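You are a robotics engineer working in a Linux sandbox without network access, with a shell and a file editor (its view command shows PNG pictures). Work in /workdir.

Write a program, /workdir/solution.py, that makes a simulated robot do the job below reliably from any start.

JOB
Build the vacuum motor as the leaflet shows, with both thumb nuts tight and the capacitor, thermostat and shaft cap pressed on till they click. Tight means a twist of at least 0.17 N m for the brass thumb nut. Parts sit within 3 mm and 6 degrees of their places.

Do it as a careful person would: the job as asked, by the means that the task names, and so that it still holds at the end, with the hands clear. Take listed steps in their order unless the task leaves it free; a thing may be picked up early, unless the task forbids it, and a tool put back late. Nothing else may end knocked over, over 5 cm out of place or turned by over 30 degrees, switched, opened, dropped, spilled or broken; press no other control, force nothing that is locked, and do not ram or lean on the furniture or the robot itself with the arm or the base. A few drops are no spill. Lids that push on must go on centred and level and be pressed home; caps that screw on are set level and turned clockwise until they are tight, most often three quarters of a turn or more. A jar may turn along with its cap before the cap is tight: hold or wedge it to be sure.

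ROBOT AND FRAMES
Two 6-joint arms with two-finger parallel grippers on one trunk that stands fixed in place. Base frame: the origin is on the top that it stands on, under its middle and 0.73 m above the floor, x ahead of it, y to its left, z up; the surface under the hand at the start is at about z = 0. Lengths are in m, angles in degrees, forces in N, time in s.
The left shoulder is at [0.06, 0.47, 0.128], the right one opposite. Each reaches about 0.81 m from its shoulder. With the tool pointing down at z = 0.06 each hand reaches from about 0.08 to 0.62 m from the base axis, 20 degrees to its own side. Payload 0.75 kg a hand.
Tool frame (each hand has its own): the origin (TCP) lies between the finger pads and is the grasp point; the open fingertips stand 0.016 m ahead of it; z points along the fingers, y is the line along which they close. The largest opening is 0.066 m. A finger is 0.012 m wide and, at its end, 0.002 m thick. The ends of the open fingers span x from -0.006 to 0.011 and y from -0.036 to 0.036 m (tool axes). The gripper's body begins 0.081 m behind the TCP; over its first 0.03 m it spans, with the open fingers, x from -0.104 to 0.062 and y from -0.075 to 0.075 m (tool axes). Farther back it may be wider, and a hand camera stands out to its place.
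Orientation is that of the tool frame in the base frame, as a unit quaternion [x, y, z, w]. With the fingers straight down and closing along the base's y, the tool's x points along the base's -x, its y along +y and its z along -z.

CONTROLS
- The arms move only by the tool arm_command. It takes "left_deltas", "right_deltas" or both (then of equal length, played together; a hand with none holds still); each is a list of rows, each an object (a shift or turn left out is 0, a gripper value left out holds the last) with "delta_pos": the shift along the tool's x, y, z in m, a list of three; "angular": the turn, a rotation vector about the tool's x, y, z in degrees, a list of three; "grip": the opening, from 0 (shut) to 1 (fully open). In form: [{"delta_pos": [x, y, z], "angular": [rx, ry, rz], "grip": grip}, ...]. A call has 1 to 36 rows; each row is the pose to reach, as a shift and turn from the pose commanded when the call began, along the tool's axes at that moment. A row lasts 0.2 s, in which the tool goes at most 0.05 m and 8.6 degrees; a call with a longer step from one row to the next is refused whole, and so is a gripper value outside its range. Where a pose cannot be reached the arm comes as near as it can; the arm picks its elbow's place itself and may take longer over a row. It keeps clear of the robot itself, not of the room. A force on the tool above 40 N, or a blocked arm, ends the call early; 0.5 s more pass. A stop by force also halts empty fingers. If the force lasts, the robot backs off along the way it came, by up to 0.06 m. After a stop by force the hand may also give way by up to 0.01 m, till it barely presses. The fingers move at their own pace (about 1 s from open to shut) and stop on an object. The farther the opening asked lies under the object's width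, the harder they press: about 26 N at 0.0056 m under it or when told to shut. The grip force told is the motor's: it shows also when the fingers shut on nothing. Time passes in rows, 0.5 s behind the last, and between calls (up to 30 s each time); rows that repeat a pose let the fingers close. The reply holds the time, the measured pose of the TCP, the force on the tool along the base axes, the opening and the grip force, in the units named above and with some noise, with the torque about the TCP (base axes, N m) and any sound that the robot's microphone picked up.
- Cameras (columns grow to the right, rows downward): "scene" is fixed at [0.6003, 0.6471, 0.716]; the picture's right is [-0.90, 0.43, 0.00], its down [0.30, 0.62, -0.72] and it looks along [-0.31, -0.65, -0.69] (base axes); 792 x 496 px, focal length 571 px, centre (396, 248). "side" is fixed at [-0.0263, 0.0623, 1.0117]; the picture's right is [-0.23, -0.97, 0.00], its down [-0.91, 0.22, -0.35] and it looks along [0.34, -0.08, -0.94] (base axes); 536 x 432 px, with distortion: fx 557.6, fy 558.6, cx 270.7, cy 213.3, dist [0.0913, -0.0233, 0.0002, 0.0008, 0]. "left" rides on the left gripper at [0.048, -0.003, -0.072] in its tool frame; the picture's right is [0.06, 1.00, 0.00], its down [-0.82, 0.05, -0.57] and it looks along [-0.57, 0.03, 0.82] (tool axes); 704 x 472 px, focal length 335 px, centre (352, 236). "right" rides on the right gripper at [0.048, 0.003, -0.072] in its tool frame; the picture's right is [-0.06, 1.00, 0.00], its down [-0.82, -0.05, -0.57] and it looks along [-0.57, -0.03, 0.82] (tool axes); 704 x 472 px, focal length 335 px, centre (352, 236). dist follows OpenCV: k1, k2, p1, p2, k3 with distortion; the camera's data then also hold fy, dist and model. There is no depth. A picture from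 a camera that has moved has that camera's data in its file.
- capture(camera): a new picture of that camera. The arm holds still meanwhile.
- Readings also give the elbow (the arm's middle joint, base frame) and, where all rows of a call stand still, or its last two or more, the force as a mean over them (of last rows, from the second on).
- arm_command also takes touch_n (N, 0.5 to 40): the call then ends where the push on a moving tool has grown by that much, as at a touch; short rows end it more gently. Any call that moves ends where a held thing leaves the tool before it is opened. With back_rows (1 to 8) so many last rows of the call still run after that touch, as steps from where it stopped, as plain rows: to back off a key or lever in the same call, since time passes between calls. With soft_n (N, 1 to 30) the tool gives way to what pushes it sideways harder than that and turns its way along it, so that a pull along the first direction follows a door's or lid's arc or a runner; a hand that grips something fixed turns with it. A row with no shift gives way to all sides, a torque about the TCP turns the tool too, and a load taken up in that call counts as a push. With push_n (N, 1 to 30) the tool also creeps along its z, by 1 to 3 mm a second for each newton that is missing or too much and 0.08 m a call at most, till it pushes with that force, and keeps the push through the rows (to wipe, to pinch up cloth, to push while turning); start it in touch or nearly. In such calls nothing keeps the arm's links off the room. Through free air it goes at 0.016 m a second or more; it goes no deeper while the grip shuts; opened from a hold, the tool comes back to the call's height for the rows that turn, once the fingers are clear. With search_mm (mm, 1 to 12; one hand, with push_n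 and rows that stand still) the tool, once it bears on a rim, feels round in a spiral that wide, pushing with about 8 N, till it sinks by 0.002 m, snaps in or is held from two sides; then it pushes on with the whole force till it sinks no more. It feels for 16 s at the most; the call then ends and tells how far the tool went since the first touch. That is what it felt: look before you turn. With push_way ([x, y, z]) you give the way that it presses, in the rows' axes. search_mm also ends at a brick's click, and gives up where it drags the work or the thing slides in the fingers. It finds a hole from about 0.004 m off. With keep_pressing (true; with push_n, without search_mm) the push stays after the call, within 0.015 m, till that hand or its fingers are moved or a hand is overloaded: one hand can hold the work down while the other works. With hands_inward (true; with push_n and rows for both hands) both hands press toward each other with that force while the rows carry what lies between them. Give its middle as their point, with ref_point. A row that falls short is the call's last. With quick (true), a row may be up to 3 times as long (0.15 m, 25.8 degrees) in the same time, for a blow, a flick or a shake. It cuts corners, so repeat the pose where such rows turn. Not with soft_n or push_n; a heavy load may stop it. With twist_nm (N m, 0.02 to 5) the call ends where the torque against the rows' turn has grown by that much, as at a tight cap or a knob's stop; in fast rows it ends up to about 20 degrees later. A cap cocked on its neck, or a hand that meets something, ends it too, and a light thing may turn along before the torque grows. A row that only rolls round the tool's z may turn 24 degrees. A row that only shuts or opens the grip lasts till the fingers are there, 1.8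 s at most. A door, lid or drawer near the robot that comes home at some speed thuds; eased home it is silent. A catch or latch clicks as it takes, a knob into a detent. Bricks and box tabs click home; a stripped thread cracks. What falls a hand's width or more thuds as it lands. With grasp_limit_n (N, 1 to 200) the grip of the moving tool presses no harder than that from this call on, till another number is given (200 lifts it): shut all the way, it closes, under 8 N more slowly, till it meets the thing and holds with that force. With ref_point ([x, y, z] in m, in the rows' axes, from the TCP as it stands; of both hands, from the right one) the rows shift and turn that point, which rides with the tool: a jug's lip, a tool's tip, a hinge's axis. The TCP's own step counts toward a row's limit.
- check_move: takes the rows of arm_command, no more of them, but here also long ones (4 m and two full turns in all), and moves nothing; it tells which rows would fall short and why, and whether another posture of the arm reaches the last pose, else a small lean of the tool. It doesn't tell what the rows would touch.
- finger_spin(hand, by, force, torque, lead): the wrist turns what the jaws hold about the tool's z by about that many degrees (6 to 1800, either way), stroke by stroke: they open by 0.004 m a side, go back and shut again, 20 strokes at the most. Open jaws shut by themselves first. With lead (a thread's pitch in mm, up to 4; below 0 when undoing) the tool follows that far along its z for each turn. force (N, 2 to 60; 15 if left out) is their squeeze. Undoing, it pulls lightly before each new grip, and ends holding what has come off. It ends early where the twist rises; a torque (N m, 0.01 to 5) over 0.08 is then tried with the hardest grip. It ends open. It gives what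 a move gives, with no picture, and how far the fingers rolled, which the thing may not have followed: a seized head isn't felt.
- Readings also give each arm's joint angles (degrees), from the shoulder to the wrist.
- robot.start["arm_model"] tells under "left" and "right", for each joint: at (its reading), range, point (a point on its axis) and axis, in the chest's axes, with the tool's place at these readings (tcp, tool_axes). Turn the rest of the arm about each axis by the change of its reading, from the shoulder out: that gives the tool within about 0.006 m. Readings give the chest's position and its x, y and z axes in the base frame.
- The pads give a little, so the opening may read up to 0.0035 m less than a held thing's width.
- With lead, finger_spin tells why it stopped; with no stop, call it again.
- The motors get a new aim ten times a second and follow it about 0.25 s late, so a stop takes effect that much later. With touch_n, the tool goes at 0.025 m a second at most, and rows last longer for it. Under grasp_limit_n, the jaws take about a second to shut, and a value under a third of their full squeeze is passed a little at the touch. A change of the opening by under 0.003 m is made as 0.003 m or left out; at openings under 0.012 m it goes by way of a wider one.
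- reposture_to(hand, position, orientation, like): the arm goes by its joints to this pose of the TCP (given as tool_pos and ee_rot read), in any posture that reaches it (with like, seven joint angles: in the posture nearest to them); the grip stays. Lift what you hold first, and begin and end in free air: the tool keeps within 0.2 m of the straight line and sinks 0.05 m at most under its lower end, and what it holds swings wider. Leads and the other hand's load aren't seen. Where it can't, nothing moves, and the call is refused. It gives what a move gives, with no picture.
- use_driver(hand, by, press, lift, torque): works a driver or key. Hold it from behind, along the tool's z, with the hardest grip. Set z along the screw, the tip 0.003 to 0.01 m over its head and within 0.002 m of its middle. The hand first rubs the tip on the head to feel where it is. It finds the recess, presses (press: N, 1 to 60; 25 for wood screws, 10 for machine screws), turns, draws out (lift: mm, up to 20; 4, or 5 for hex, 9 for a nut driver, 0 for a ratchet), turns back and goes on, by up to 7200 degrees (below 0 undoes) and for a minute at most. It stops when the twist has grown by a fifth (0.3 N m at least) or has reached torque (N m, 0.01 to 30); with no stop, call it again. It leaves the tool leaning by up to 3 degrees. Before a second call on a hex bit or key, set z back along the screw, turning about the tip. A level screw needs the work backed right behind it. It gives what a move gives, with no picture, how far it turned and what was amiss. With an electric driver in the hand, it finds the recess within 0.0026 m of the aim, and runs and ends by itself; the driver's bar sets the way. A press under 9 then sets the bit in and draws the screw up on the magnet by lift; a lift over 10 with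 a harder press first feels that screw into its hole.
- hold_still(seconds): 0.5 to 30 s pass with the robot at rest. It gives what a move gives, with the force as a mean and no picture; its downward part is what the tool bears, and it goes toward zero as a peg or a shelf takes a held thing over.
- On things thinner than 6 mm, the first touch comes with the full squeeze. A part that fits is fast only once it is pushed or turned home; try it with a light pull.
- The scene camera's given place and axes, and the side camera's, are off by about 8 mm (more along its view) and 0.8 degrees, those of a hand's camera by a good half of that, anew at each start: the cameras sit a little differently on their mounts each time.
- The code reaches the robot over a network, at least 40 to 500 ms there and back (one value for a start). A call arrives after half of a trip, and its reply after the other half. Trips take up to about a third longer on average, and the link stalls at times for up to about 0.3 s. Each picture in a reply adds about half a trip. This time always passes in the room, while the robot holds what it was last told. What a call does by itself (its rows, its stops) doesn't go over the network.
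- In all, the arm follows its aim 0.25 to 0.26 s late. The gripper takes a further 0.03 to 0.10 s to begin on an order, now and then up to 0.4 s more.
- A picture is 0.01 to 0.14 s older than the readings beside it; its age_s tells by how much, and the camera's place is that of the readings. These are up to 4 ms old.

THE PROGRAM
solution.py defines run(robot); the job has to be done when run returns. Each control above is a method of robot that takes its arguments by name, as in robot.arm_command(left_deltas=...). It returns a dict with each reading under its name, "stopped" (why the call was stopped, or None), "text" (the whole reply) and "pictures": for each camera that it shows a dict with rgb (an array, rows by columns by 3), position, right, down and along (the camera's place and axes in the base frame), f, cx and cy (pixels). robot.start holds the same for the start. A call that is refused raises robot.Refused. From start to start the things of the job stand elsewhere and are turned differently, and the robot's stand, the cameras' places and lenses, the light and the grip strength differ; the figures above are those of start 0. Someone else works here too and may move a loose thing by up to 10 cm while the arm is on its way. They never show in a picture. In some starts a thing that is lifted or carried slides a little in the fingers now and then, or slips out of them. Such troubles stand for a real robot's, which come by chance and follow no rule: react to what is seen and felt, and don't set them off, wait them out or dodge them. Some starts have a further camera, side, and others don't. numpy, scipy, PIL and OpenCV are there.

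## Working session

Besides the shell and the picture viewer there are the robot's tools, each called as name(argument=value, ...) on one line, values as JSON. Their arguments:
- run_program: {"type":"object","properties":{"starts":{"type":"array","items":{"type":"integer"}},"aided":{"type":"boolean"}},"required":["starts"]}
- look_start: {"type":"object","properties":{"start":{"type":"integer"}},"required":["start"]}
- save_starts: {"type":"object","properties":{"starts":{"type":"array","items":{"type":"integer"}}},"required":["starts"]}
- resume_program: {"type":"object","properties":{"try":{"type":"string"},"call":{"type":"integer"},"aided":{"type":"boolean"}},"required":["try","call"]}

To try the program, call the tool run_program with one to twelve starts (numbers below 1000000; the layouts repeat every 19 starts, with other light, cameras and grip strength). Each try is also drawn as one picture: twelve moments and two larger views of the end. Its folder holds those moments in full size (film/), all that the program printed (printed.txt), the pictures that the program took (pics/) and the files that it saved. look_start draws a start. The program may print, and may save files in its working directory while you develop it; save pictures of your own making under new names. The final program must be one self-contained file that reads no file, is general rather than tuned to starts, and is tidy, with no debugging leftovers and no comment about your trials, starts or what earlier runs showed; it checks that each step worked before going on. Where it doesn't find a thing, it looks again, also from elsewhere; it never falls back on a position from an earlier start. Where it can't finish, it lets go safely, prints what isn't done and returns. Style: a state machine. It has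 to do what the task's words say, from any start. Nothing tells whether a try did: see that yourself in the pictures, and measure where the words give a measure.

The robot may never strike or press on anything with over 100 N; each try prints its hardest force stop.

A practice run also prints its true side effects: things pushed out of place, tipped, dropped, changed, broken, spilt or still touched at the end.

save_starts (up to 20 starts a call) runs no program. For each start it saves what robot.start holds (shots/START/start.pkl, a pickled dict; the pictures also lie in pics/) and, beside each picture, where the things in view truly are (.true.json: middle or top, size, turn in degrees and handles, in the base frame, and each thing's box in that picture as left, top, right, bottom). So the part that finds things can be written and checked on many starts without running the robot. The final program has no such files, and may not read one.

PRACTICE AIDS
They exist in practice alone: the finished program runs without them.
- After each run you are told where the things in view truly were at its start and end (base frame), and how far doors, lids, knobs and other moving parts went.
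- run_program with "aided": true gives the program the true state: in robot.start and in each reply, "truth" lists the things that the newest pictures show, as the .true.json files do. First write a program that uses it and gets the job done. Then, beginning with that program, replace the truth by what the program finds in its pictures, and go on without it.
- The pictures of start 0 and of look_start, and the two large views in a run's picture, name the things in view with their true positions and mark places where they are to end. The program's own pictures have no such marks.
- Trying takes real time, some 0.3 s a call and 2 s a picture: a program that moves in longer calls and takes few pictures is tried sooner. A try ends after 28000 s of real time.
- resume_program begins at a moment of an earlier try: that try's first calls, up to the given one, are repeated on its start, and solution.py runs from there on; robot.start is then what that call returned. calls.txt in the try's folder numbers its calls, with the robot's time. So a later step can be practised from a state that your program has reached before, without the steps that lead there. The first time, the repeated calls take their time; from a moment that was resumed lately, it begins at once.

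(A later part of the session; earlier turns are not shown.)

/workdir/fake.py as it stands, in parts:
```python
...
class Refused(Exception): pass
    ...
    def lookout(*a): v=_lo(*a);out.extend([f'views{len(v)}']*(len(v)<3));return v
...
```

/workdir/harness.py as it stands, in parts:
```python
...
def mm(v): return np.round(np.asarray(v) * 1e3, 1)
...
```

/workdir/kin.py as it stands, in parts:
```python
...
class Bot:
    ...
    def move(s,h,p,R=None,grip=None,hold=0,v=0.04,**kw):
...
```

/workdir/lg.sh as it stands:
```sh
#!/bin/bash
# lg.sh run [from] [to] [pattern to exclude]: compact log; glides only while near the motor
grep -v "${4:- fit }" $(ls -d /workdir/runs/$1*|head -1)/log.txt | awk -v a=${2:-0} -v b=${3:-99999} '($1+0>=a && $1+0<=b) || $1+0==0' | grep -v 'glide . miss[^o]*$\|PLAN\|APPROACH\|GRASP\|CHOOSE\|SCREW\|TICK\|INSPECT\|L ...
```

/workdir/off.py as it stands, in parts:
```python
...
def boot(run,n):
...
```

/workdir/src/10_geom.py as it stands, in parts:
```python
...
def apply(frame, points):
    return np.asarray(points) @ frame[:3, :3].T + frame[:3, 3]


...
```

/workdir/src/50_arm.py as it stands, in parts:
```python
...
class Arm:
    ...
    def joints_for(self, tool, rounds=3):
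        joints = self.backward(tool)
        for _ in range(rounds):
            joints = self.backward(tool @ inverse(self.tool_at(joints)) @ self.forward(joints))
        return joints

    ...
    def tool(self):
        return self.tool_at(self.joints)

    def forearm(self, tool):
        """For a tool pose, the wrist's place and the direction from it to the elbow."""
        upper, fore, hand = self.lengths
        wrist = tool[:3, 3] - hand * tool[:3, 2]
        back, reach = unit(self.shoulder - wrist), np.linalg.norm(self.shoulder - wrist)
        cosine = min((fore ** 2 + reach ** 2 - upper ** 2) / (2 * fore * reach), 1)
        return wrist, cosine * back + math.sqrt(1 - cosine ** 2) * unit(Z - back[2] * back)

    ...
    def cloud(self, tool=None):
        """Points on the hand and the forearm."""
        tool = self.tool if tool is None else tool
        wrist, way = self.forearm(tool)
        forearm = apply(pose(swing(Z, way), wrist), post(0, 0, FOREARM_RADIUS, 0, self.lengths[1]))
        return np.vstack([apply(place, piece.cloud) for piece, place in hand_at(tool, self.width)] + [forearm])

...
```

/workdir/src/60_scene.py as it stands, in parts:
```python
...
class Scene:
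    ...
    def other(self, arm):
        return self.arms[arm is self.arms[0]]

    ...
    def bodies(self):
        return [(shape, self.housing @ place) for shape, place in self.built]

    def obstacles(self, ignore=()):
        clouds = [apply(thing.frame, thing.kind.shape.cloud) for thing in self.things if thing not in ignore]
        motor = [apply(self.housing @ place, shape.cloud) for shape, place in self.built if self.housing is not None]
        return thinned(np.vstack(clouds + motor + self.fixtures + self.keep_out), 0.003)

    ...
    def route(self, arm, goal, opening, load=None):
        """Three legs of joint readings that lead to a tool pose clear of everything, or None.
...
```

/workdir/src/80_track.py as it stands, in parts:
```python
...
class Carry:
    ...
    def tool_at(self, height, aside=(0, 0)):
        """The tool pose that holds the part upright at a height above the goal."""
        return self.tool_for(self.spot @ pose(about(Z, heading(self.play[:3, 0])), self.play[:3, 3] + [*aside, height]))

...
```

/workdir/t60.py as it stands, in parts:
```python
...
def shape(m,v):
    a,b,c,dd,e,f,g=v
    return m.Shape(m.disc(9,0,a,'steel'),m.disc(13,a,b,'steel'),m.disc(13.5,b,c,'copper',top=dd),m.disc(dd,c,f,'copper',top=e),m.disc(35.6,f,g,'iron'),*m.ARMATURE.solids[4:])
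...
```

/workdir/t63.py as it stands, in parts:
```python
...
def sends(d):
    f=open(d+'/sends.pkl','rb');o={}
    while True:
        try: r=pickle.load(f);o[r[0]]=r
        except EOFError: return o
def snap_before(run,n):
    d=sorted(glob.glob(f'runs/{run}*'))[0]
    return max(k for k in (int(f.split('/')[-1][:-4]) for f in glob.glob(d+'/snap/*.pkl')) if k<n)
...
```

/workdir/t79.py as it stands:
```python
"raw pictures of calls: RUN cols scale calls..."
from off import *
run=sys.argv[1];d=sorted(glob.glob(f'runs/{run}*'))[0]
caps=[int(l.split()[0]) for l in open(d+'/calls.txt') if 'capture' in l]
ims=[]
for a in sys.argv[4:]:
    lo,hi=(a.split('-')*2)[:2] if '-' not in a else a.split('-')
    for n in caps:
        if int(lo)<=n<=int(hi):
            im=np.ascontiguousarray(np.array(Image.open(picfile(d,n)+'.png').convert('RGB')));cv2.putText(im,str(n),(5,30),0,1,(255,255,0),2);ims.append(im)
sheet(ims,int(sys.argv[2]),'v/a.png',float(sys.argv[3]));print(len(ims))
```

```bash
cd /workdir && cat src/65_spot.py; cat t82.py t77.py
```

```text
# ---------------------------------------------------------------- finding parts by their paint and outline

# Each paint is a mix of (share, means, spreads) over log red/green, log blue/green and log brightness.
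PAINTS = {
    "mat": [(0.85, -0.30, -0.17, 4.39, 0.04, 0.035, 0.20), (0.15, -0.26, -0.16, 3.95, 0.05, 0.05, 0.35)],
    "wood": [(0.80, 0.22, -0.37, 4.74, 0.035, 0.05, 0.22), (0.20, 0.22, -0.36, 4.25, 0.04, 0.06, 0.40)],
    "steel": [(0.65, 0.05, -0.06, 4.89, 0.07, 0.04, 0.28), (0.20, -0.25, -0.17, 4.10, 0.12, 0.05, 0.21),
              (0.15, 0.21, -0.36, 4.38, 0.05, 0.08, 0.19)],
    "grey": [(0.90, 0.02, -0.06, 4.60, 0.035, 0.035, 0.25), (0.10, -0.13, -0.11, 4.11, 0.07, 0.04, 0.20)],
    "iron": [(0.71, 0.01, -0.02, 4.31, 0.04, 0.04, 0.23), (0.29, 0.00, -0.13, 3.90, 0.21, 0.07, 0.37)],
    "black": [(0.73, 0.02, -0.04, 3.98, 0.04, 0.04, 0.23), (0.27, -0.08, -0.14, 3.69, 0.11, 0.09, 0.32)],
    "hole": [(0.6, 0.02, -0.10, 3.60, 0.10, 0.10, 0.40), (0.4, 0.15, -0.35, 3.80, 0.20, 0.25, 0.40)],
    "white": [(0.81, 0.04, -0.12, 5.05, 0.03, 0.04, 0.26), (0.19, 0.04, -0.16, 4.52, 0.05, 0.04, 0.23)],
    "copper": [(0.43, 0.54, -0.56, 4.37, 0.06, 0.08, 0.29), (0.39, 0.65, -0.74, 4.15, 0.05, 0.09, 0.29),
               (0.18, 0.30, -0.34, 4.21, 0.14, 0.11, 0.68)],
    "brown": [(0.89, 0.48, -0.29, 4.27, 0.05, 0.05, 0.20), (0.11, 0.42, -0.34, 3.94, 0.13, 0.10, 0.33)],
    "brass": [(0.46, 0.27, -0.96, 4.51, 0.03, 0.10, 0.17), (0.39, -0.06, -0.83, 3.69, 0.12, 0.30, 0.25),
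              (0.15, 0.19, -0.65, 4.47, 0.06, 0.12, 0.22)],
    "yellow": [(0.85, 0.19, -1.10, 4.75, 0.03, 0.11, 0.18), (0.15, 0.20, -1.25, 4.35, 0.04, 0.18, 0.22)],
    "red": [(0.55, 0.88, -0.14, 4.42, 0.13, 0.05, 0.20), (0.2, 0.56, -0.10, 4.59, 0.14, 0.04, 0.18),
            (0.25, 1.00, -0.24, 3.80, 0.13, 0.08, 0.28)]}
PAINT_INDEX = {name: index for index, name in enumerate(PAINTS)}
MAT_RGB, WOOD_RGB = np.array([62, 87, 72]), np.array([141, 112, 74])


def hues(rgb):
    logs = np.log(rgb + 10)
    return np.stack([logs[..., 0] - logs[..., 1], logs[..., 2] - logs[..., 1], logs.mean(-1)], -1)


def odds_table():
    """How much likelier each paint is than bare bench, in fortieths of a log.

    There is a row for each of 64 levels of red, green and blue: over the table, over the mat's edge and over the mat.
    The last row stands for a pixel that tells nothing.
    """
    colours = hues(np.indices((64, 64, 64), np.float32).reshape(3, -1).T * 4 + 2)
    likely = [np.log(0.25 + sum(mix[0] * np.exp(-0.5 * (((colours - mix[1:4]) / mix[4:]) ** 2).sum(1)) / (15.7 * np.prod(mix[4:]))
                                for mix in mixes), dtype=np.float32) for mixes in PAINTS.values()]
    bare = np.maximum([likely[1], np.maximum(*likely[:2]), likely[0]], functools.reduce(np.maximum, likely) - 3.7)
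    return np.stack([np.append(np.round(40 * np.clip(paint - bare, -3, 3)), 0).astype(np.int8) for paint in likely], 1)


ODDS = odds_table()


def on_level(picture, pixels, height):
    """Where the rays through pixels meet a level plane."""
    camera = picture.camera
    rays = picture.rays(pixels) @ camera[:3, :3].T
    return camera[:3, 3] + rays * (height - camera[2, 3]) / np.minimum(rays[..., 2:], -0.01)


def bench_view(picture):
    """The colours evened out by those of mat and table, each pixel's place on the bench, and the mat's pixels."""
    rgb = cv2.GaussianBlur(picture.rgb.astype(np.float32), (0, 0), 0.8)
    places = np.array([on_level(picture, row, MAT_TOP)[:, :2].astype(np.float32)
                       for row in np.indices(rgb.shape[:2], np.int16)[::-1].transpose(1, 2, 0)])
    red, blue, _ = np.moveaxis(hues(rgb), -1, 0)
    bench = (picture.free > 0) & (abs(places[..., 0] - 0.29) < 0.29) & (abs(places[..., 1]) < 0.6)
    green = bench & (red < -0.17) & (blue < 0.1)
    wooden = bench & (abs(red - 0.22) < 0.12) & (abs(blue + 0.38) < 0.17)
    gain = np.median(np.vstack([MAT_RGB / (rgb[green] + 0.1), WOOD_RGB / (rgb[wooden] + 0.1), np.ones(3)]), 0)
    return np.clip(rgb * gain, 0, 255), places, green


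def find_mat(pictures):
    """The mat's near right and far left corners."""
    points = []
    for picture in pictures:
        _, places, green = bench_view(picture)
        green = cv2.morphologyEx(green.astype(np.uint8), cv2.MORPH_OPEN, np.ones((7, 7), np.uint8)) > 0
        near = ((places - picture.camera[:2, 3]) ** 2).sum(2) + (picture.camera[2, 3] - MAT_TOP) ** 2 < 0.38 ** 2
        points.append(places[green & near][::3])
    return np.percentile(np.vstack(points), (0.05, 99.95), axis=0) + [[-0.001], [0.001]]


def with_odds(picture, scene):
    """A copy of the picture that has for each pixel its row in the table of odds."""
    rgb, places, _ = bench_view(picture)
    x, y = places[..., 0], places[..., 1]
    ground = np.digitize(np.min([x - scene.mat[0, 0], y - scene.mat[0, 1], scene.mat[1, 0] - x, scene.mat[1, 1] - y], 0), (-0.009, 0.009))
    view = copy.copy(picture)
    view.free = picture.free * (x < scene.mat[1, 0] + 0.015) * (x > -0.05) * (abs(y) < 0.6)
    view.rows = np.where(view.free, ground * 64 ** 3 + (rgb.astype(np.uint8) >> 2) @ np.array([4096, 64, 1], np.int32), -1).astype(np.int32)
    return view


def odds_of(view, paint, every=1):
    return ODDS[view.rows[::every, ::every], PAINT_INDEX[paint]].astype(np.float32) / 40


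def blank_out(view, clouds, frame=np.eye(4)):
    """Takes no more notice of what the outlines of clouds of points cover."""
    covered, to_camera = np.zeros_like(view.free), inverse(view.camera) @ frame
    for cloud in clouds:
        seen = apply(to_camera, cloud)
        seen = seen[seen[:, 2] > 0.03]
        if len(seen) > 2:
            cv2.fillConvexPoly(covered, cv2.convexHull(np.round(view.project(seen)).astype(np.int32)), 1)
    covered = cv2.dilate(covered, np.ones((7, 7), np.uint8)) > 0
    view.rows[covered], view.free[covered] = -1, 0


def painted_samples(view, shape, frame):
    """Face samples in sight of the camera, their paints, and the square millimetres that each stands for."""
    way = unit(apply(inverse(frame), view.camera[:3, 3]) - shape.centre)
    return samples_towards(shape, tuple(np.round(5 * way)), tuple(np.round(2 * frame[2, :3])))


@functools.lru_cache(maxsize=2000)
def samples_towards(shape, way, up):
    every, way = max(1, len(shape.faces) // 330), unit(np.array(way))
    index = shape.shuffle[::every]
    index = index[shape.normals[index] @ way > 0.1]
    index = index[~shape.hides(shape.faces[index], shape.centre + 0.25 * way)]
    facing = shape.normals[index] @ way
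    mirrors_bench = (shape.paints[index] == "steel") & ((2 * facing[:, None] * shape.normals[index] - way) @ up < 0)
    paints = np.array([PAINT_INDEX[paint] for paint in shape.paints[index]])
    return shape.faces[index], paints, facing * np.where(mirrors_bench, 0.05, 1) * every * (1.3 * shape.step / MM) ** 2


def paint_scores(view, samples, frames):
    """For each pose in the camera's frame, the mean odds of the samples' paints."""
    points, paints, areas = samples
    pixels = view.project(points @ frames[:, :3, :3].transpose(0, 2, 1) + frames[:, None, :3, 3])
    columns, rows = np.moveaxis(np.round(pixels).astype(int), -1, 0)
    height, width = view.free.shape
    inside = (columns >= 0) & (columns < width) & (rows >= 0) & (rows < height)
    return (ODDS[view.rows[rows.clip(0, height - 1), columns.clip(0, width - 1)], paints] * inside) @ areas / (40 * areas.sum())


class Sighting(Thing):
    """A part as one picture shows it: quality tells how well colours and edges agree, lead how much better than in any other pose."""

    def __init__(self, kind, view, found, slant):
        seen = found.frame @ shift(*-kind.shape.centre)
        super().__init__(kind, view.camera @ seen, slant)
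        samples = painted_samples(view, kind.shape, self.frame)
        self.view, self.shown, self.lead = view, found.shown, 0.0
        self.size = math.sqrt(samples[2].sum()) * (0.9 if slant else 1)
        self.quality = paint_scores(view, samples, seen[None])[0] / 3 / max(found.shown, 0.6) + 2.5 * (found.score - 0.45)
        self.merit = self.size * self.quality * self.shown


def resting_poses(scene, kind, view, pixel):
    """Groups of like poses in which a part may lie at a pixel: level, or propped on the mat's edge if that is near."""
    shape, place, camera = kind.shape, on_level(view, pixel, 0.018), view.camera[:3, 3]
    gaps = np.r_[place[:2] - scene.mat[0], scene.mat[1] - place[:2]]
    hinge = np.cross(Z, (-X, -Y, X, Y)[np.argmin(gaps)])
    props = [(0, floor) for floor in {MAT_TOP * (gaps.min() > margin) for margin in (-0.005, 0.008)}]
    if abs(gaps.min()) < min(shape.radius, 0.045) + 0.003:
        props += [(slant, 0) for slant in (16, 32, 48)]
    for rotations in kind.postures(9 if shape.radius > 0.04 else 18):
        size = np.ptp(shape.cloud @ rotations[0].T, axis=0)
        for slant, floor in props:
            if slant and size[2] > 1.1 * size[:2].min():
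                continue
            group = []
            for rotation in about(hinge, slant) @ rotations:
                height = floor - ((shape.cloud - shape.centre) @ rotation[2]).min()
                centre = camera + (place - camera) * (height - camera[2]) / (place[2] - camera[2])
                group.append(pose(rotation, centre - rotation @ shape.centre))
            yield group, slant


def slid(view, shape, frame, reach):
    """The level shift of a pose, up to reach, that suits the colours best, and how well."""
    line, to_camera = np.linspace(-reach, reach, 7), inverse(view.camera)
    trials = np.tile(frame, (49, 1, 1))
    trials[:, :2, 3] += np.stack(np.meshgrid(line, line), -1).reshape(-1, 2)
    scores = paint_scores(view, painted_samples(view, shape, frame), to_camera @ trials)
    return scores.max(), trials[scores.argmax()]


def sight(view, scene, kind, pixel, thorough):
    """The likely ways to explain what lies round a pixel as a part of that kind; if thorough, at every heading."""
    rough = []
    for group, slant in resting_poses(scene, kind, view, pixel):
        trials = sorted((slid(view, kind.shape, frame, 0.25 * kind.shape.radius + 0.003) for frame in group), key=lambda trial: -trial[0])
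        others = [trial for trial in trials if np.linalg.norm(gap(trial[1], trials[0][1])[3:]) > 0.7]
        rough += [(*trial, slant) for trial in (trials if thorough and not slant else trials[:1] + others[:not slant])]
    least = max(0.5, 0.6 * max(trial[0] for trial in rough))
    return [refine(view, kind, frame, slant) for score, frame, slant in rough if score > least]


def refine(view, kind, frame, slant):
    """Brings a rough pose onto the colours, then onto the edges."""
    shape, to_camera, chance = kind.shape, inverse(view.camera), np.random.default_rng(0)
    middle, centred = frame @ shift(*shape.centre), shift(*-shape.centre)
    samples, tilt = painted_samples(view, shape, frame), 8 if slant else 0.7
    leeway = np.r_[np.array([1, 1, 0]) * (0.05 * shape.radius + MM), np.radians([tilt / 2, tilt / 2, 4])]
    for scale in (1, 0.6, 0.3):
        steps = np.vstack([np.zeros(6), chance.normal(size=(40, 6)) * leeway * scale])
        trials = np.tile(middle, (len(steps), 1, 1))
        trials[:, :3, :3] = Rotation.from_rotvec(steps[:, 3:]).as_matrix() @ middle[:3, :3]
        trials[:, :3, 3] += steps[:, :3]
        middle = trials[paint_scores(view, samples, to_camera @ trials @ centred).argmax()]
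    prior = certainty((2.5, 2.5, 3 if slant else 1.5), (tilt, tilt, 5), to_camera[:3, :3])
    return Sighting(kind, view, fit(view, [(shape, centred)], to_camera @ middle, prior), slant)


def sharpened(sighting, view):
    """A sighting from close by, with its distance taken from its size in the picture."""
    shape = sighting.kind.shape
    to_camera, tilt = inverse(view.camera), 8 if sighting.slant else 1
    prior = certainty(3, (tilt, tilt, 5), to_camera[:3, :3])
    found = fit(view, [(shape, shift(*-shape.centre))], to_camera @ sighting.frame @ shift(*shape.centre), prior, slide=9, tries=9)
    return Sighting(sighting.kind, view, found, sighting.slant)


def print_on_top(picture, scene, capacitor):
    """How much more print the capacitor shows near its top than near its foot."""
    frame = inverse(picture.camera) @ sharpened(capacitor, with_odds(picture, scene)).frame
    side = -np.sign(frame[:3, 1] @ frame[:3, 3])
    if abs(frame[:3, 1] @ unit(frame[:3, 3])) < 0.25:
        return 0.0
    marks = []
    for middle in (17.5, 6.5):
        patch = np.array([[(x, side * 6.25, middle + z) for x in np.linspace(-6, 6, 25)] for z in np.linspace(-3, 3, 13)]) * MM
        pixels = picture.project(apply(frame, patch))
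        if not picture.in_view(pixels).all():
            return 0.0
        tone = picture.sample(picture.tone, pixels)[..., 0]
        marks.append((np.percentile(tone, 90, axis=1) - tone.mean(1)).mean())
    return marks[0] - marks[1]


def seeds(view, kind):
    """Pixels round which a kind's key paints are thick."""
    size = min(kind.shape.radius, 0.035) * view.focal / view.camera[2, 3] / 2
    thick = cv2.GaussianBlur(np.max([odds_of(view, paint, 2) for paint in kind.keys], 0, initial=0), (0, 0), 0.6 * size)
    peaks = (thick >= cv2.dilate(thick, np.ones((int(size) | 1,) * 2, np.uint8))) & (thick > 0.28)
    return 2.0 * np.argwhere(peaks)[:, ::-1]


def overlap(a, b):
    """Whether two things claim the same room."""
    small, large = sorted((a, b), key=lambda thing: thing.kind.shape.radius)
    away = (apply(large.frame, large.kind.shape.cloud) - small.centre) * [1, 1, 0.5]
    return np.linalg.norm(away, axis=1).min() < 0.009 or np.linalg.norm((large.centre - small.centre)[:2]) < 0.018


def alike(a, b):
    """Whether two things are the same to the eye, the capacitor's print aside."""
    frames = [a.frame] + [a.frame @ a.kind.over] * (a.kind.shape is CAPACITOR)
    return (a.kind is b.kind and np.linalg.norm(a.centre - b.centre) < 0.009 + 0.1 * a.kind.shape.radius
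            and min(a.kind.difference(frame, b.frame) for frame in frames) < 22)


def share_in_view(picture, thing):
    seen = apply(inverse(picture.camera) @ thing.frame, thing.kind.shape.cloud[::5])
    return picture.in_view(picture.project(seen)).mean() * (0.05 < seen[0, 2] < 0.4)


def resighted(thing, view):
    return refine(view, thing.kind, slid(view, thing.kind.shape, thing.frame, 0.007)[1], thing.slant)


def confirmed(sighting, scene, views, look):
    """The best of the sightings that all views give of the same pose, with the quality of them all."""
    sightings = [sighting] + [look(sighting, view) for view in views if view is not sighting.view and share_in_view(view, sighting) > 0.8]
    weights = [each.shown * (0.3 / np.linalg.norm(each.centre - each.view.camera[:3, 3])) ** 2 for each in sightings]
    best = copy.copy(max(sightings, key=lambda each: each.quality * each.shown))
    best.quality = np.dot(weights, [each.quality for each in sightings]) / (sum(weights) + 0.3)
    best.quality -= 60 * max(scene.sunk(apply(best.frame, best.kind.shape.cloud)) - 0.003, 0)
    best.merit = best.quality * math.sqrt(best.size)
    return best


def spot(pictures, scene, stock, known=None):
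    """The loose parts that pictures show, at most as many as are in stock; or only what lies where a known thing lay."""
    views, kept = [with_odds(picture, scene) for picture in pictures], []
    for view in views:
        blank_out(view, scene.fixtures)
        for shape, place in scene.built:
            blank_out(view, shape.pieces, scene.housing @ place)
    for large in (True, False):
        sightings, distinct = [], []
        for view in views:
            for kind in [kind for kind in stock if stock[kind] and (kind.shape.radius > 0.03) == large]:
                if known:
                    sightings += [resighted(known, view), sharpened(known, view)]
                for pixel in seeds(view, kind):
                    place = on_level(view, pixel, 0.02)
                    close = not known or np.linalg.norm((place - known.centre)[:2]) < 0.02 + kind.shape.radius
                    if close and np.linalg.norm(place - view.camera[:3, 3]) < 0.42:
                        sightings += sight(view, scene, kind, pixel, bool(known) and not large and view in views[-2:])
        for sighting in sorted(sightings, key=lambda each: -each.merit):
            rivals = [other for other in distinct if np.linalg.norm(other.centre - sighting.centre) < 0.02]
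            if sighting.quality > 0.25 and sighting.shown > 0.55 and len(rivals) < 8 and not any(alike(sighting, other) for other in rivals):
                distinct.append(sighting)
        ranked = sorted((confirmed(each, scene, views, sharpened if known else resighted) for each in distinct), key=lambda each: -each.merit)
        for sighting in ranked:
            spare = stock[sighting.kind] > sum(other.kind is sighting.kind for other in kept)
            if spare and sighting.quality > 0.25 and not any(overlap(sighting, other) for other in kept):
                rivals = [other.quality for other in ranked if overlap(sighting, other) and not alike(sighting, other)]
                sighting.lead = sighting.quality - max(rivals, default=0)
                kept.append(sighting)
                for view in views:
                    blank_out(view, sighting.kind.shape.pieces, sighting.frame)
    return kept


def find_deck(pictures, scene):
    """Roughly where the middle of the housing's grey deck is."""
    grid = np.mgrid[0.05:0.55:0.004, -0.4:0.4:0.004, MAT_TOP + DECK * MM:1][..., 0].transpose(1, 2, 0)
    total, count = 0, 0.5
    for picture in pictures:
        view = with_odds(picture, scene)
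        pixels = view.project(apply(inverse(view.camera), grid))
        total, count = total + view.sample(odds_of(view, "grey"), pixels), count + view.in_view(pixels)
    grey = cv2.GaussianBlur(total / count, (0, 0), 9)
    return grid[np.unravel_index(grey.argmax(), grey.shape)]


def sight_housing(picture, scene, deck):
    """The housing's pose: its round body gives the place, its two black sockets the heading."""
    view, to_camera = with_odds(picture, scene), inverse(picture.camera)
    frame = slid(view, DRUM, shift(deck[0], deck[1], MAT_TOP), 0.045)[1]
    frame = slid(view, DRUM, frame, 0.012)[1]
    prior = certainty((8, 8, 10), (3, 3, 0.1), to_camera[:3, :3])
    frame = picture.camera @ fit(picture, [(DRUM, np.eye(4))], to_camera @ frame, prior, slide=15, tries=15).frame
    turned = [slid(view, SOCKETS, frame @ pose(about(Z, yaw)), 0.003) for yaw in range(0, 360, 3)]
    return max(turned, key=lambda trial: trial[0])[1]
"tool path of a send: RUN call"
from t63 import *
import sys
run,n=sys.argv[1],int(sys.argv[2])
m,job,d=boot(run,snap_before(run,n));a=job.move.arm
print('from',m.mm(a.tool[:3,3]),a.joints.round(0));goal=m.shift(z=.035)@job.carry.tool_for(job.move.end,job.carry.grasp.frame);print('goal',m.mm(goal[:3,3]),a.joints_for(goal).round(0))
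c=job.carry
legs=job.scene.route(a,goal,a.width,(c.kind.shape,c.held))
at=a.joints
for leg in legs:
    print('leg')
    for q in leg:
        for s in (.25,.5,.75,1) if abs(q-at).max()>10 else (1,): print('  ',m.mm(a.tool_at(at+s*(q-at))[:3,3]),(at+s*(q-at)).round(0))
        at=q
from t63 import *
run,lo,hi=sys.argv[1],int(sys.argv[2]),int(sys.argv[3])
d=sorted(glob.glob(f'runs/{run}*'))[0];S=sends(d);np.set_printoptions(precision=1,suppress=True,linewidth=200)
for n in range(lo,hi+1):
    if n in S: s=S[n];print(n,s[1][0],len(s[4]),'aim',s[4][-1],'q',s[5],'F',s[7],'M',s[8])
```

```bash
cd /workdir && python3 t77.py 045_start54 1168 1182; W=260 ./lg.sh 045_start54 1164 1185 NOTHING; sed -n 1170,1180p runs/045_start54*/calls.txt | cut -c1-200; cat t63.py off.py; cat fake.py
```

```text
1168 r 1 aim [ 69.3  -4.8 130.1 -20.4  83.4 149.1] q [ 69.3  -3.8 130.2 -20.4  83.1 149.1] F [2.9, 8.7, -2.7] M [0.04, 0.05, -0.02]
1170 r 4 aim [ 63.   -7.  136.8 -23.3  77.3 145.7] q [ 62.8  -6.1 136.6 -23.1  77.3 145.7] F [3.2, 8.6, -1.7] M [-0.18, 0.07, -0.13]
1172 r 10 aim [127.9  -4.2 128.7 -28.7 101.2 148.8] q [127.5  -4.1 129.5 -28.6 100.8 148.5] F [2.2, -3.2, -1.5] M [-0.04, 0.15, 0.0]
1177 r 17 aim [ 16.2 -30.8 113.2  -3.5  99.   11.5] q [ 16.1 -30.2 113.9  -4.   98.7  11.3] F [1.3, -0.2, -5.2] M [0.12, -0.18, 0.03]
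1179 l 5 aim [ -5.3 -31.8 120.9  -5.4 102.5 -21.5] q [ -5.7 -31.1 120.4  -5.3 102.2 -21.3] F [5.9, -1.0, 2.9] M [0.03, -0.28, 0.0]
1181 l 6 aim [ -8.4  -9.  101.   -3.1  94.2 -23.8] q [ -8.6  -8.8 102.   -3.3  93.8 -23.9] F [-6.9, 1.3, -2.5] M [-0.07, 0.29, -0.03]
0 0s SURVEY thermostat cpu2 13:53 66MB
1164 1971s SHOWS r True 0.58 shown 0.55 [0.4 0.5 0.5] [-0.2 0.6 -0.5]
1164 1971s move right lean 30 17.2 cost 2.9 goal
1171 1985s seen shaft cap q0.74 lead 0.10 n0 at [201.3 -347. 8.7] moved [0.6 -1.1 2.2] 90deg tilt 90 
1173 1990s seen shaft cap q0.74 lead 0.08 n1 at [201.3 -347. 8.7] moved [0.6 -1.1 2.2] 90deg tilt 90 
1175 2003s ! arm_command stopped in row 6 (right hand): the arm was blocked; the commanded pose is now the measured one ['the right forearm leant on something, up to 14 N', 'stopped in row 6 (right hand): the arm was blocked; the commanded pose is now the meas
1175 2003s TROUBLE the arm was stopped
1175 2003s RECOVER shaft cap cpu341 14:44 203MB
1176 2004s ! reposture_to None ['the right forearm leant on something, up to 5 N']
1178 2009s SEARCH shaft cap cpu341 14:44 203MB
1170 1985.4 s arm_command
1171 1985.6 s capture
1172 1990.3 s arm_command
1173 1990.5 s capture
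1174 2001.3 s arm_command
1175 2003.0 s arm_command
1176 2003.8 s reposture_to
1177 2008.0 s arm_command
1178 2008.8 s reposture_to
1179 2010.5 s arm_command
1180 2010.6 s capture
from off import *
import pickle
def sends(d):
    f=open(d+'/sends.pkl','rb');o={}
    while True:
        try: r=pickle.load(f);o[r[0]]=r
        except EOFError: return o
def snap_before(run,n):
    d=sorted(glob.glob(f'runs/{run}*'))[0]
    return max(k for k in (int(f.split('/')[-1][:-4]) for f in glob.glob(d+'/snap/*.pkl')) if k<n)
if __name__=='__main__':
  for run,n in (('042_start22',634),('042_start23',473),('042_start20',152),('042_start32',200)):
    m,job,d=boot(run,snap_before(run,n));S=sends(d)
    a=job.move.arm;q=S[n][5] if n in S else a.joints_for(m.shift(z=job.move.source.rise)@job.move.start@job.move.grasp.frame)
    t=a.tool_at(q);elbow=a.shoulder+a.lengths[0]*(m.about(m.Z,q[0])@m.about(m.Y,q[1]+a.bend))[:,2];wrist=t[:3,3]-a.lengths[2]*t[:3,2]
    print(run,n,a.name,'q',q,'tool',m.mm(t[:3,3]),'z',t[:3,2],'elbow',m.mm(elbow),'wrist',m.mm(wrist),'housing',m.mm(job.scene.housing[:3,3]),'lean',job.move.grasp.lean,a.lengths)
    motor=np.vstack([m.apply(f,s.cloud) for s,f in job.scene.bodies()])
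    for name,(p,r) in dict(fore=(elbow,wrist),hand=(wrist,t[:3,3])).items():
        u=m.unit(r-p);s=np.clip((motor-p)@u,0,np.linalg.norm(r-p));dd=np.linalg.norm(motor-p-s[:,None]*u,axis=1);k=dd.argmin();print('  ',name,m.mm(dd[k]),'at',m.mm(s[k]),m.mm(motor[k]))
    print('   clearance',m.mm(job.scene.clearance(t,.03,job.scene.obstacles([job.thing]))))
"offline: load src+harness, restore a snapshot"
from dev import *
import sys,types
def boot(run,n):
    mod=types.ModuleType('sol');sys.modules['sol']=mod;g=mod.__dict__
    for f in sorted(glob.glob('/workdir/src/*.py'))+['/workdir/harness.py']: exec(compile(open(f).read(),f,'exec'),g)
    g['LOG']=lambda *a:print(*a)
    g['ROBOT']=types.SimpleNamespace(n=0,t=0)
    d=sorted(glob.glob(f'/workdir/runs/{run}*'))[0]
    job,state=g['unsnap'](f'{d}/snap/{n}.pkl',None);g['JOB']=job
    for a in job.arms: vars(a).setdefault('lag', np.zeros(6)); vars(a).setdefault('burden', 0); vars(a).setdefault('skew', np.zeros(6)); vars(a).setdefault('told', a.forward(a.joints))
    return mod,job,d
def picture(m,job,d,name,width=None):
    f=glob.glob(f'{d}/pics/{name}*.png')[0][:-4];a=job.arms['right' in f.split('/')[-1]]
    p=m.Picture(load(f),a);p.joints=a.backward(p.read@m.inverse(a.nominal_mount));p.width=width or a.width
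    return a.mask_fingers(p)
def picfile(d,n):
    "the picture of call n"
    caps=[int(l.split()[0]) for l in open(d+'/calls.txt') if 'capture' in l]
    fs=[f for f in sorted(glob.glob(d+'/pics/*.png'),key=lambda f:int(f.split('/')[-1].split('_')[0])) if not f.split('/')[-1].startswith('000_')]
    return dict(zip(caps[::-1],fs[::-1]))[n][:-4]
def pic(m,job,d,n,width=None):
    f=picfile(d,n);a=job.arms['right' in f.split('/')[-1]]
    p=m.Picture(load(f),a);p.joints=a.backward(p.read@m.inverse(a.nominal_mount));p.width=width or a.width
    return a.mask_fingers(p)
def all_pics(m,job,d,upto):
    out=[]
    for f in sorted(glob.glob(d+'/pics/*.png')):
        k=int(f.split('/')[-1].split('_')[0])
        if 0<k<=upto:
            a=job.arms['right' in f.split('/')[-1]];p=m.Picture(load(f[:-4]),a);p.joints=a.backward(p.read@m.inverse(a.nominal_mount));p.width=.066;out.append(a.mask_fingers(p))
    return out
"kinematic dry run of the whole job on a surveyed layout: fake.py RUN [seed]"
from off import *
import time,copy,traceback
def first_snap(run):
    d=sorted(glob.glob(f'runs/{run}*'))[0]
    return sorted(int(f.split('/')[-1][:-4]) for f in glob.glob(d+'/snap/*.pkl'))[1]
class Refused(Exception): pass
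def dry(run,seed=0,verbose=False,n=None,prep=None,stop=None,skip=0):
    m,job,d=boot(run,n or first_snap(run));rng=np.random.default_rng(seed)
    m.LOG=lambda *a:None
    for k,v in vars(m.Job.__new__(m.Job)).items(): pass
    job.robot=types.SimpleNamespace(Refused=Refused)
    out=[];clock=[0.0]
    m.Arm.aim_for=lambda a,q,way=0,push=0:q
    for a in job.arms: a.sag=np.zeros(6)
    def send(a,aims,grip=None):
        for q in aims:
            if a.spare(q-a.sag)<-7: out.append(f'LIMIT{np.round(q-a.sag)}');break
        a.aim=aims[-1];a.joints=a.aim-a.sag;clock[0]+=0.2*len(aims)+0.8
        g=np.ravel(grip)[-1] if grip is not None else None
        if g is not None: a.width=g if g>0 else job.move.grasp.width
    def follow(a,path,pace=0.04,grip=None,free=True):
        aims=[];at=a.joints
        for q in path: aims+=a.rows_between(at+a.sag,q+a.sag,pace);at=q
        end=a.joints_for(m.nudge(a.tool_at(path[-1]),np.r_[rng.normal(size=3)*[.0005,.0005,.0008]*(seed>0),0,0,0]))
        send(a,aims+[end+a.sag],grip)
    m.Arm.send=send;m.Arm.follow=follow;m.Arm.glide=m._glide;m.Arm.shove=m._shove
    def jump(a,tool): a.joints=a.joints_for(tool);a.lose_aim()
    m.Arm.jump=jump
    def look(a): clock[0]+=1;return types.SimpleNamespace(arm=a,camera=a.tool@a.mount,joints=a.joints)
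    m.Arm.look=look
    m.Arm.press=lambda a,*x,**o:a.sounds.append('snap')
    def examine(job,last):
        t=job.thing;f=m.Thing(t.kind,t.frame.copy(),t.slant,1.0);f.lead=1
        if not hasattr(t,'seen') and seed:
            C=m.shift(*t.centre);f.frame=m.shift(*rng.normal(size=2)*.0015)@C@m.pose(m.about(m.Z,rng.normal()*3))@m.inverse(C)@t.frame
        if t.slant==48 and t.kind.name=='brush': f.slant=0;f.frame=m.shift(-.008)@m.pose(m.swing(f.frame[:3,2],m.Z)@f.frame[:3,:3],f.frame[:3,3])
        if not f.slant: f.frame=m.shift(z=job.scene.ground(f.centre)-m.apply(f.frame,t.kind.shape.cloud)[:,2].min()+rng.normal()*.001*(seed>0))@f.frame
        if t.kind.shape is m.CAPACITOR and t.mark==0 and rng.random()<.5 and abs(t.frame[2,2])<.5: f.frame=f.frame@t.kind.over
        return f
    m.Job.examine=examine
    _lo=m.lookout
    def lookout(*a): v=_lo(*a);out.extend([f'views{len(v)}']*(len(v)<3));return v
    m.lookout=lookout
    m.Carry.check=lambda c,p:None;m.Carry.watch=lambda c,p:True;m.Job.watch=lambda j:0
    m.Carry.sink=lambda c,h,aside,slack:(c.arm.glide(c.tool_at(h,aside),pace=.004,free=False),True)[1]
    m.Scene.shows=lambda *a:True;m.Scene.find_motor=lambda *a:None;m.Job.take_stock=lambda *a:True
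    def screw(job):
        a=job.carry.arm;out.append(f'sweep{job.sweep[1]-job.sweep[0]:.0f}');s=job.sweep[0]+rng.random()*(job.sweep[1]-job.sweep[0]);a.send([np.r_[a.aim[:5],s]]);return job.release
    m.Job.screw=screw
    _g=m.groped
    def groped(*a): t=time.process_time();p=_g(*a);out.append(f'RRT{p and len(p)}:{time.process_time()-t:.0f}s');return p
    m.groped=groped
    _r=m.Scene.route
    def route(sc,a,goal,opening,load=None):
        legs=_r(sc,a,goal,opening,load)
        if legs and load:
            q=[a.joints]+[x for l in legs for x in l];P=np.array([a.tool_at(x)[:3,3] for u,v in zip(q,q[1:]) for x in np.linspace(u,v,8)])
            up=P[:,2].max()-max(P[0,2],P[-1,2]);x=P[:,0].min()
            if up>.07 or x<.09: out.append(f'^{P[:,2].max()*100:.0f}/{up*100:.0f}x{x*100:.0f}')
        return legs
    m.Scene.route=route
    for t in job.scene.things:
        if not t.slant and job.scene.ground(t.centre)>0 and t.centre[2]<.012: t.frame=m.shift(z=.012)@t.frame
    if prep: prep(m,job)
    state=job.choose;t0=time.process_time();slow=0;troubles=0
    while state and state.__name__!='report':
        name=state.__name__;t=time.process_time();kind=job.todo[0].kind.name if job.todo else ''
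        if stop and stop(job,name): return m,job
        if name=='study': out.append('STUDY')
        if name=='choose': out.append('| '+kind[:7])
        try: state=state()
        except m.Trouble as e:
            out.append(f'[{name}! {e}]');job.troubles.append(str(e));troubles+=1
            if verbose and troubles>skip: return m,job,out
            if troubles>4: break
            state=job.recover
        if name=='plan' and job.move: mv=job.move;out.append(f"{mv.arm.name[0]}{mv.grasp.lean}{'*' if mv.target is job.goal else ''}"+(f'({mv.cost:.0f})' if mv.cost>5.5 else ''))
        t=time.process_time()-t
        if t>6: out.append(f'<{name} {t:.0f}s>')
    print(run,seed,f'cpu{time.process_time()-t0:.0f} sim{clock[0]:.0f}',' '.join(out),flush=True)
    return m,job,out
if __name__=='__main__':
    for a in sys.argv[2:]: dry(a,int(sys.argv[1]))
```

```bash
cd /workdir && cat > t83.py <<'E'
from t63 import *
np.set_printoptions(precision=0,suppress=True,linewidth=200)
run='045_start54';m,job,d=boot(run,snap_before(run,1172));S=sends(d);a=job.move.arm
a.joints=S[1172][5];a.width=.066
over=a.tool_at(S[1170][5])
_g=m.groped
def g(*x): print('RRT');return _g(*x)
m.groped=g
legs=job.scene.route(a,over,.066)
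at=a.joints
print(a.shoulder,a.lengths,a.bend)
for leg in legs:
    print('leg')
    for q in leg:
        for s in (.2,.4,.6,.8,1) if abs(q-at).max()>10 else (1,):
            j=at+s*(q-at);t=a.tool_at(j);w,way=a.forearm(t);print('  ',m.mm(t[:3,3]),j.round(0),'wrist',m.mm(w),'elbow',m.mm(w+way*a.lengths[1]))
        at=q
print(job.scene.other(a).tool[:3,3]*1e3)
E
python3 t83.py; grep -n "1175\|1174" runs/045_start54*/calls.txt | head; ls runs/045_start54*/ ; grep -n "forearm" -r runs/045_start54*/*.txt | cut -c1-700
```

```text
[ 0.1 -0.5  0.1] [0.3 0.3 0.2] 11.244730801670997
leg
leg
   [  69.9 -290.7  114.9] [115.  -4. 131. -27.  96. 148.] wrist [ -51.9 -217.6  255.3] elbow [  46.3 -439.1  432. ]
   [ 105.6 -294.   101.7] [102.  -5. 132. -26.  91. 147.] wrist [   8.4 -204.1  251.3] elbow [  54.  -438.9  432.2]
   [ 140.1 -304.1   89.3] [ 89.  -5. 134. -25.  87. 147.] wrist [  69.1 -204.7  247.3] elbow [  61.  -440.5  432.4]
   [ 172.2 -320.5   77.5] [ 76.  -6. 135. -24.  82. 146.] wrist [ 126.8 -218.7  243.3] elbow [  67.  -443.5  432.6]
   [ 201.  -342.7   66.6] [ 63.  -6. 137. -23.  77. 146.] wrist [ 178.8 -244.9  239.4] elbow [  71.8 -447.7  432.8]
leg
[316.6 136.4 265.2]
1174:1174 2001.3 s arm_command
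1175:1175 2003.0 s arm_command
calls.txt
dbg
film
film.png
log.txt
pics
printed.txt
sends.pkl
snap
solution.py
runs/045_start54/log.txt:1334:1175 2003s   ! arm_command stopped in row 6 (right hand): the arm was blocked; the commanded pose is now the measured one ['the right forearm leant on something, up to 14 N', 'stopped in row 6 (right hand): the arm was blocked; the commanded pose is now the measured one']
runs/045_start54/log.txt:1337:1176 2004s   ! reposture_to None ['the right forearm leant on something, up to 5 N']
```

```bash
cd /workdir && cat > t83.py <<'E'
from t63 import *
np.set_printoptions(precision=0,suppress=True,linewidth=200)
run='045_start54';m,job,d=boot(run,snap_before(run,1172));S=sends(d);a=job.move.arm
a.joints=S[1172][5];a.width=.066
sc=job.scene;th=job.thing
known=[th.centre-(a.tool_at(S[k][5])@a.mount)[:3,3] for k in (1168,1170,1172)]
views=m.lookout(sc,a,m.apply(th.frame,th.kind.shape.cloud[::9]),sc.bodies(),sc.obstacles(),known)
for v in views[:8]: print(m.mm(v[:3,3]),a.joints_for(v).round(0))
_g=m.groped
def g(*x): print('RRT');return _g(*x)
m.groped=g
legs=job.scene.route(a,views[0],.066)
at=a.joints
for leg in legs:
    print('leg')
    for q in leg:
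        for s in (.2,.4,.6,.8,1) if abs(q-at).max()>10 else (1,):
            j=at+s*(q-at);t=a.tool_at(j);w,way=a.forearm(t);print('  ',m.mm(t[:3,3]),j.round(0),'wrist',m.mm(w),'elbow',m.mm(w+way*a.lengths[1]))
        at=q
print(job.scene.other(a).tool[:3,3]*1e3)
E
python3 t83.py; python3 t79.py 045_start54 3 0.6 1171-1180
```

```text
[ 275.8 -331.9   98. ] [   9.  -20.  144.   38.   56. -101.]
[ 278.9 -311.7  108.7] [ 25. -18. 135.  17.  57. -71.]
[ 267.4 -309.7  108.7] [ 31. -24. 140.  10.  51. -42.]
[ 294.4 -329.7   98. ] [   8.   -9.  134.   35.   67. -117.]
[ 276.3 -328.3  133.5] [ 21. -22. 134.  17.  63. -73.]
[ 259.3 -324.5  133.5] [ 29. -29. 138.  10.  58. -43.]
[ 297.8 -346.6   82.7] [  -4.   -1.  136.   46.   73. -137.]
[ 257.2 -304.   108.7] [ 41. -26. 141.  -3.  48.  -5.]
leg
leg
   [  67.5 -300.1  122.3] [104.  -9. 129. -17.  96. 102.] wrist [  -1.4 -208.2  285.6] elbow [  58.1 -462.1  433.8]
   [  98.2 -296.2  125.9] [ 80. -14. 129.  -5.  91.  56.] wrist [ 106.8 -219.9  310.3] elbow [  56.5 -488.8  433.3]
   [ 142.2 -288.6  141. ] [ 57. -19. 129.   7.  86.   9.] wrist [ 194.8 -273.5  333.1] elbow [  34.3 -507.4  430.5]
   [ 205.  -294.5  168.3] [ 33. -24. 128.  19.  81. -37.] wrist [ 247.5 -353.7  354.3] elbow [  -0.1 -507.3  425.6]
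   [ 275.8 -331.9  208. ] [  9. -29. 128.  31.  76. -84.] wrist [ 259.  -441.2  374.3] elbow [ -34.6 -483.7  418.6]
   [ 279.4 -329.6  186.2] [  9. -27. 131.  32.  72. -87.] wrist [ 263.1 -440.6  351.5] elbow [ -25.5 -482.4  421.4]
   [ 281.3 -328.5  164.1] [  9. -26. 134.  34.  68. -91.] wrist [ 265.2 -440.3  328.8] elbow [ -16.3 -481.1  424. ]
   [ 281.4 -328.4  142. ] [  9. -24. 138.  35.  64. -94.] wrist [ 265.1 -440.3  306.7] elbow [  -7.1 -479.7  426.3]
   [ 279.5 -329.6  119.9] [  9. -22. 141.  37.  60. -97.] wrist [ 263.  -440.6  285.1] elbow [   2.2 -478.4  428.2]
   [ 275.8 -331.9   98. ] [   9.  -20.  144.   38.   56. -101.] wrist [ 259.  -441.2  264.3] elbow [  11.5 -477.   429.9]
leg
[316.6 136.4 265.2]
3
```

```bash
cd /workdir && sed "s#^from t63 import \*#from t63 import *\nimport off\n_gl=glob.glob\nglob.glob=lambda p,**k:_gl(p.replace('/workdir/src/','/workdir/src_bak_045/'),**k)#" t83.py > t83b.py && python3 t83b.py | tail -32; ls runs/045_start54/pics | tail -30 | head -5; python3 - <<'E'
import pickle
f=open('/workdir/runs/045_start54/sends.pkl','rb')
E
```

```text
[ 275.8 -331.9   98. ] [   9.  -20.  144.   38.   56. -101.]
[ 278.9 -311.7  108.7] [ 25. -18. 135.  17.  57. -71.]
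[ 267.4 -309.7  108.7] [ 31. -24. 140.  10.  51. -42.]
[ 294.4 -329.7   98. ] [   8.   -9.  134.   35.   67. -117.]
[ 276.3 -328.3  133.5] [ 21. -22. 134.  17.  63. -73.]
[ 259.3 -324.5  133.5] [ 29. -29. 138.  10.  58. -43.]
[ 297.8 -346.6   82.7] [  -4.   -1.  136.   46.   73. -137.]
[ 257.2 -304.   108.7] [ 41. -26. 141.  -3.  48.  -5.]
leg
leg
   [  -1.4 -276.8  141.9] [127.  -8. 124. -23.  98. 148.] wrist [-112.3 -240.   303.8] elbow [  49.9 -456.5  433.4]
   [ -37.5 -259.7  166. ] [127. -11. 118. -17.  94. 148.] wrist [-111.5 -241.2  350.6] elbow [  61.3 -471.8  433.9]
   [ -72.4 -245.4  201.6] [127. -15. 112. -11.  91. 148.] wrist [-106.  -248.6  398.5] elbow [  72.7 -487.   433.1]
   [-103.9 -236.1  248.4] [127. -18. 106.  -6.  88. 148.] wrist [ -95.6 -262.5  446.2] elbow [  84.1 -502.2  431.2]
   [-130.  -234.1  305. ] [127. -22. 100.   0.  85. 148.] wrist [ -80.5 -282.9  492.2] elbow [  95.4 -517.2  428.1]
   [ -19.6 -178.9  304.6] [104. -22. 100.   0.  85.  99.] wrist [   6.7 -243.1  491.9] elbow [  73.7 -528.4  427.9]
   [ 104.3 -172.4  304.2] [ 80. -22. 100.   0.  85.  49.] wrist [ 103.  -241.3  491.7] elbow [  48.9 -529.3  427.9]
   [ 220.8 -215.8  304.1] [ 57. -22. 100.   0.  85.  -1.] wrist [ 192.  -277.8  491.8] elbow [  26.1 -519.4  427.9]
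   [ 310.4 -301.8  304.4] [ 33. -22. 100.   0.  85. -51.] wrist [ 258.9 -346.5  492.1] elbow [   9.9 -501.1  428.1]
   [ 357.9 -415.9  304.8] [   9.  -22.  100.    0.   85. -101.] wrist [ 292.3 -435.9  492.4] elbow [   2.5 -478.5  428.3]
   [ 351.2 -391.1  257.1] [   9.  -22.  109.    8.   79. -101.] wrist [ 300.5 -434.7  445.3] elbow [   4.2 -478.2  428.6]
   [ 338.4 -369.5  212.6] [   9.  -21.  118.   15.   73. -101.] wrist [ 301.2 -434.7  397.7] elbow [   6.  -477.9  429. ]
   [ 321.  -351.9  171.6] [   9.  -21.  126.   23.   68. -101.] wrist [ 294.3 -435.8  350.9] elbow [   7.9 -477.6  429.3]
   [ 300.  -339.2  133.6] [   9.  -21.  135.   31.   62. -101.] wrist [ 280.1 -438.   306. ] elbow [   9.7 -477.3  429.6]
   [ 275.8 -331.9   98. ] [   9.  -20.  144.   38.   56. -101.] wrist [ 259.  -441.2  264.3] elbow [  11.5 -477.   429.9]
leg
[316.6 136.4 265.2]
916_left.json
916_left.png
933_left.json
933_left.png
950_left.json
```

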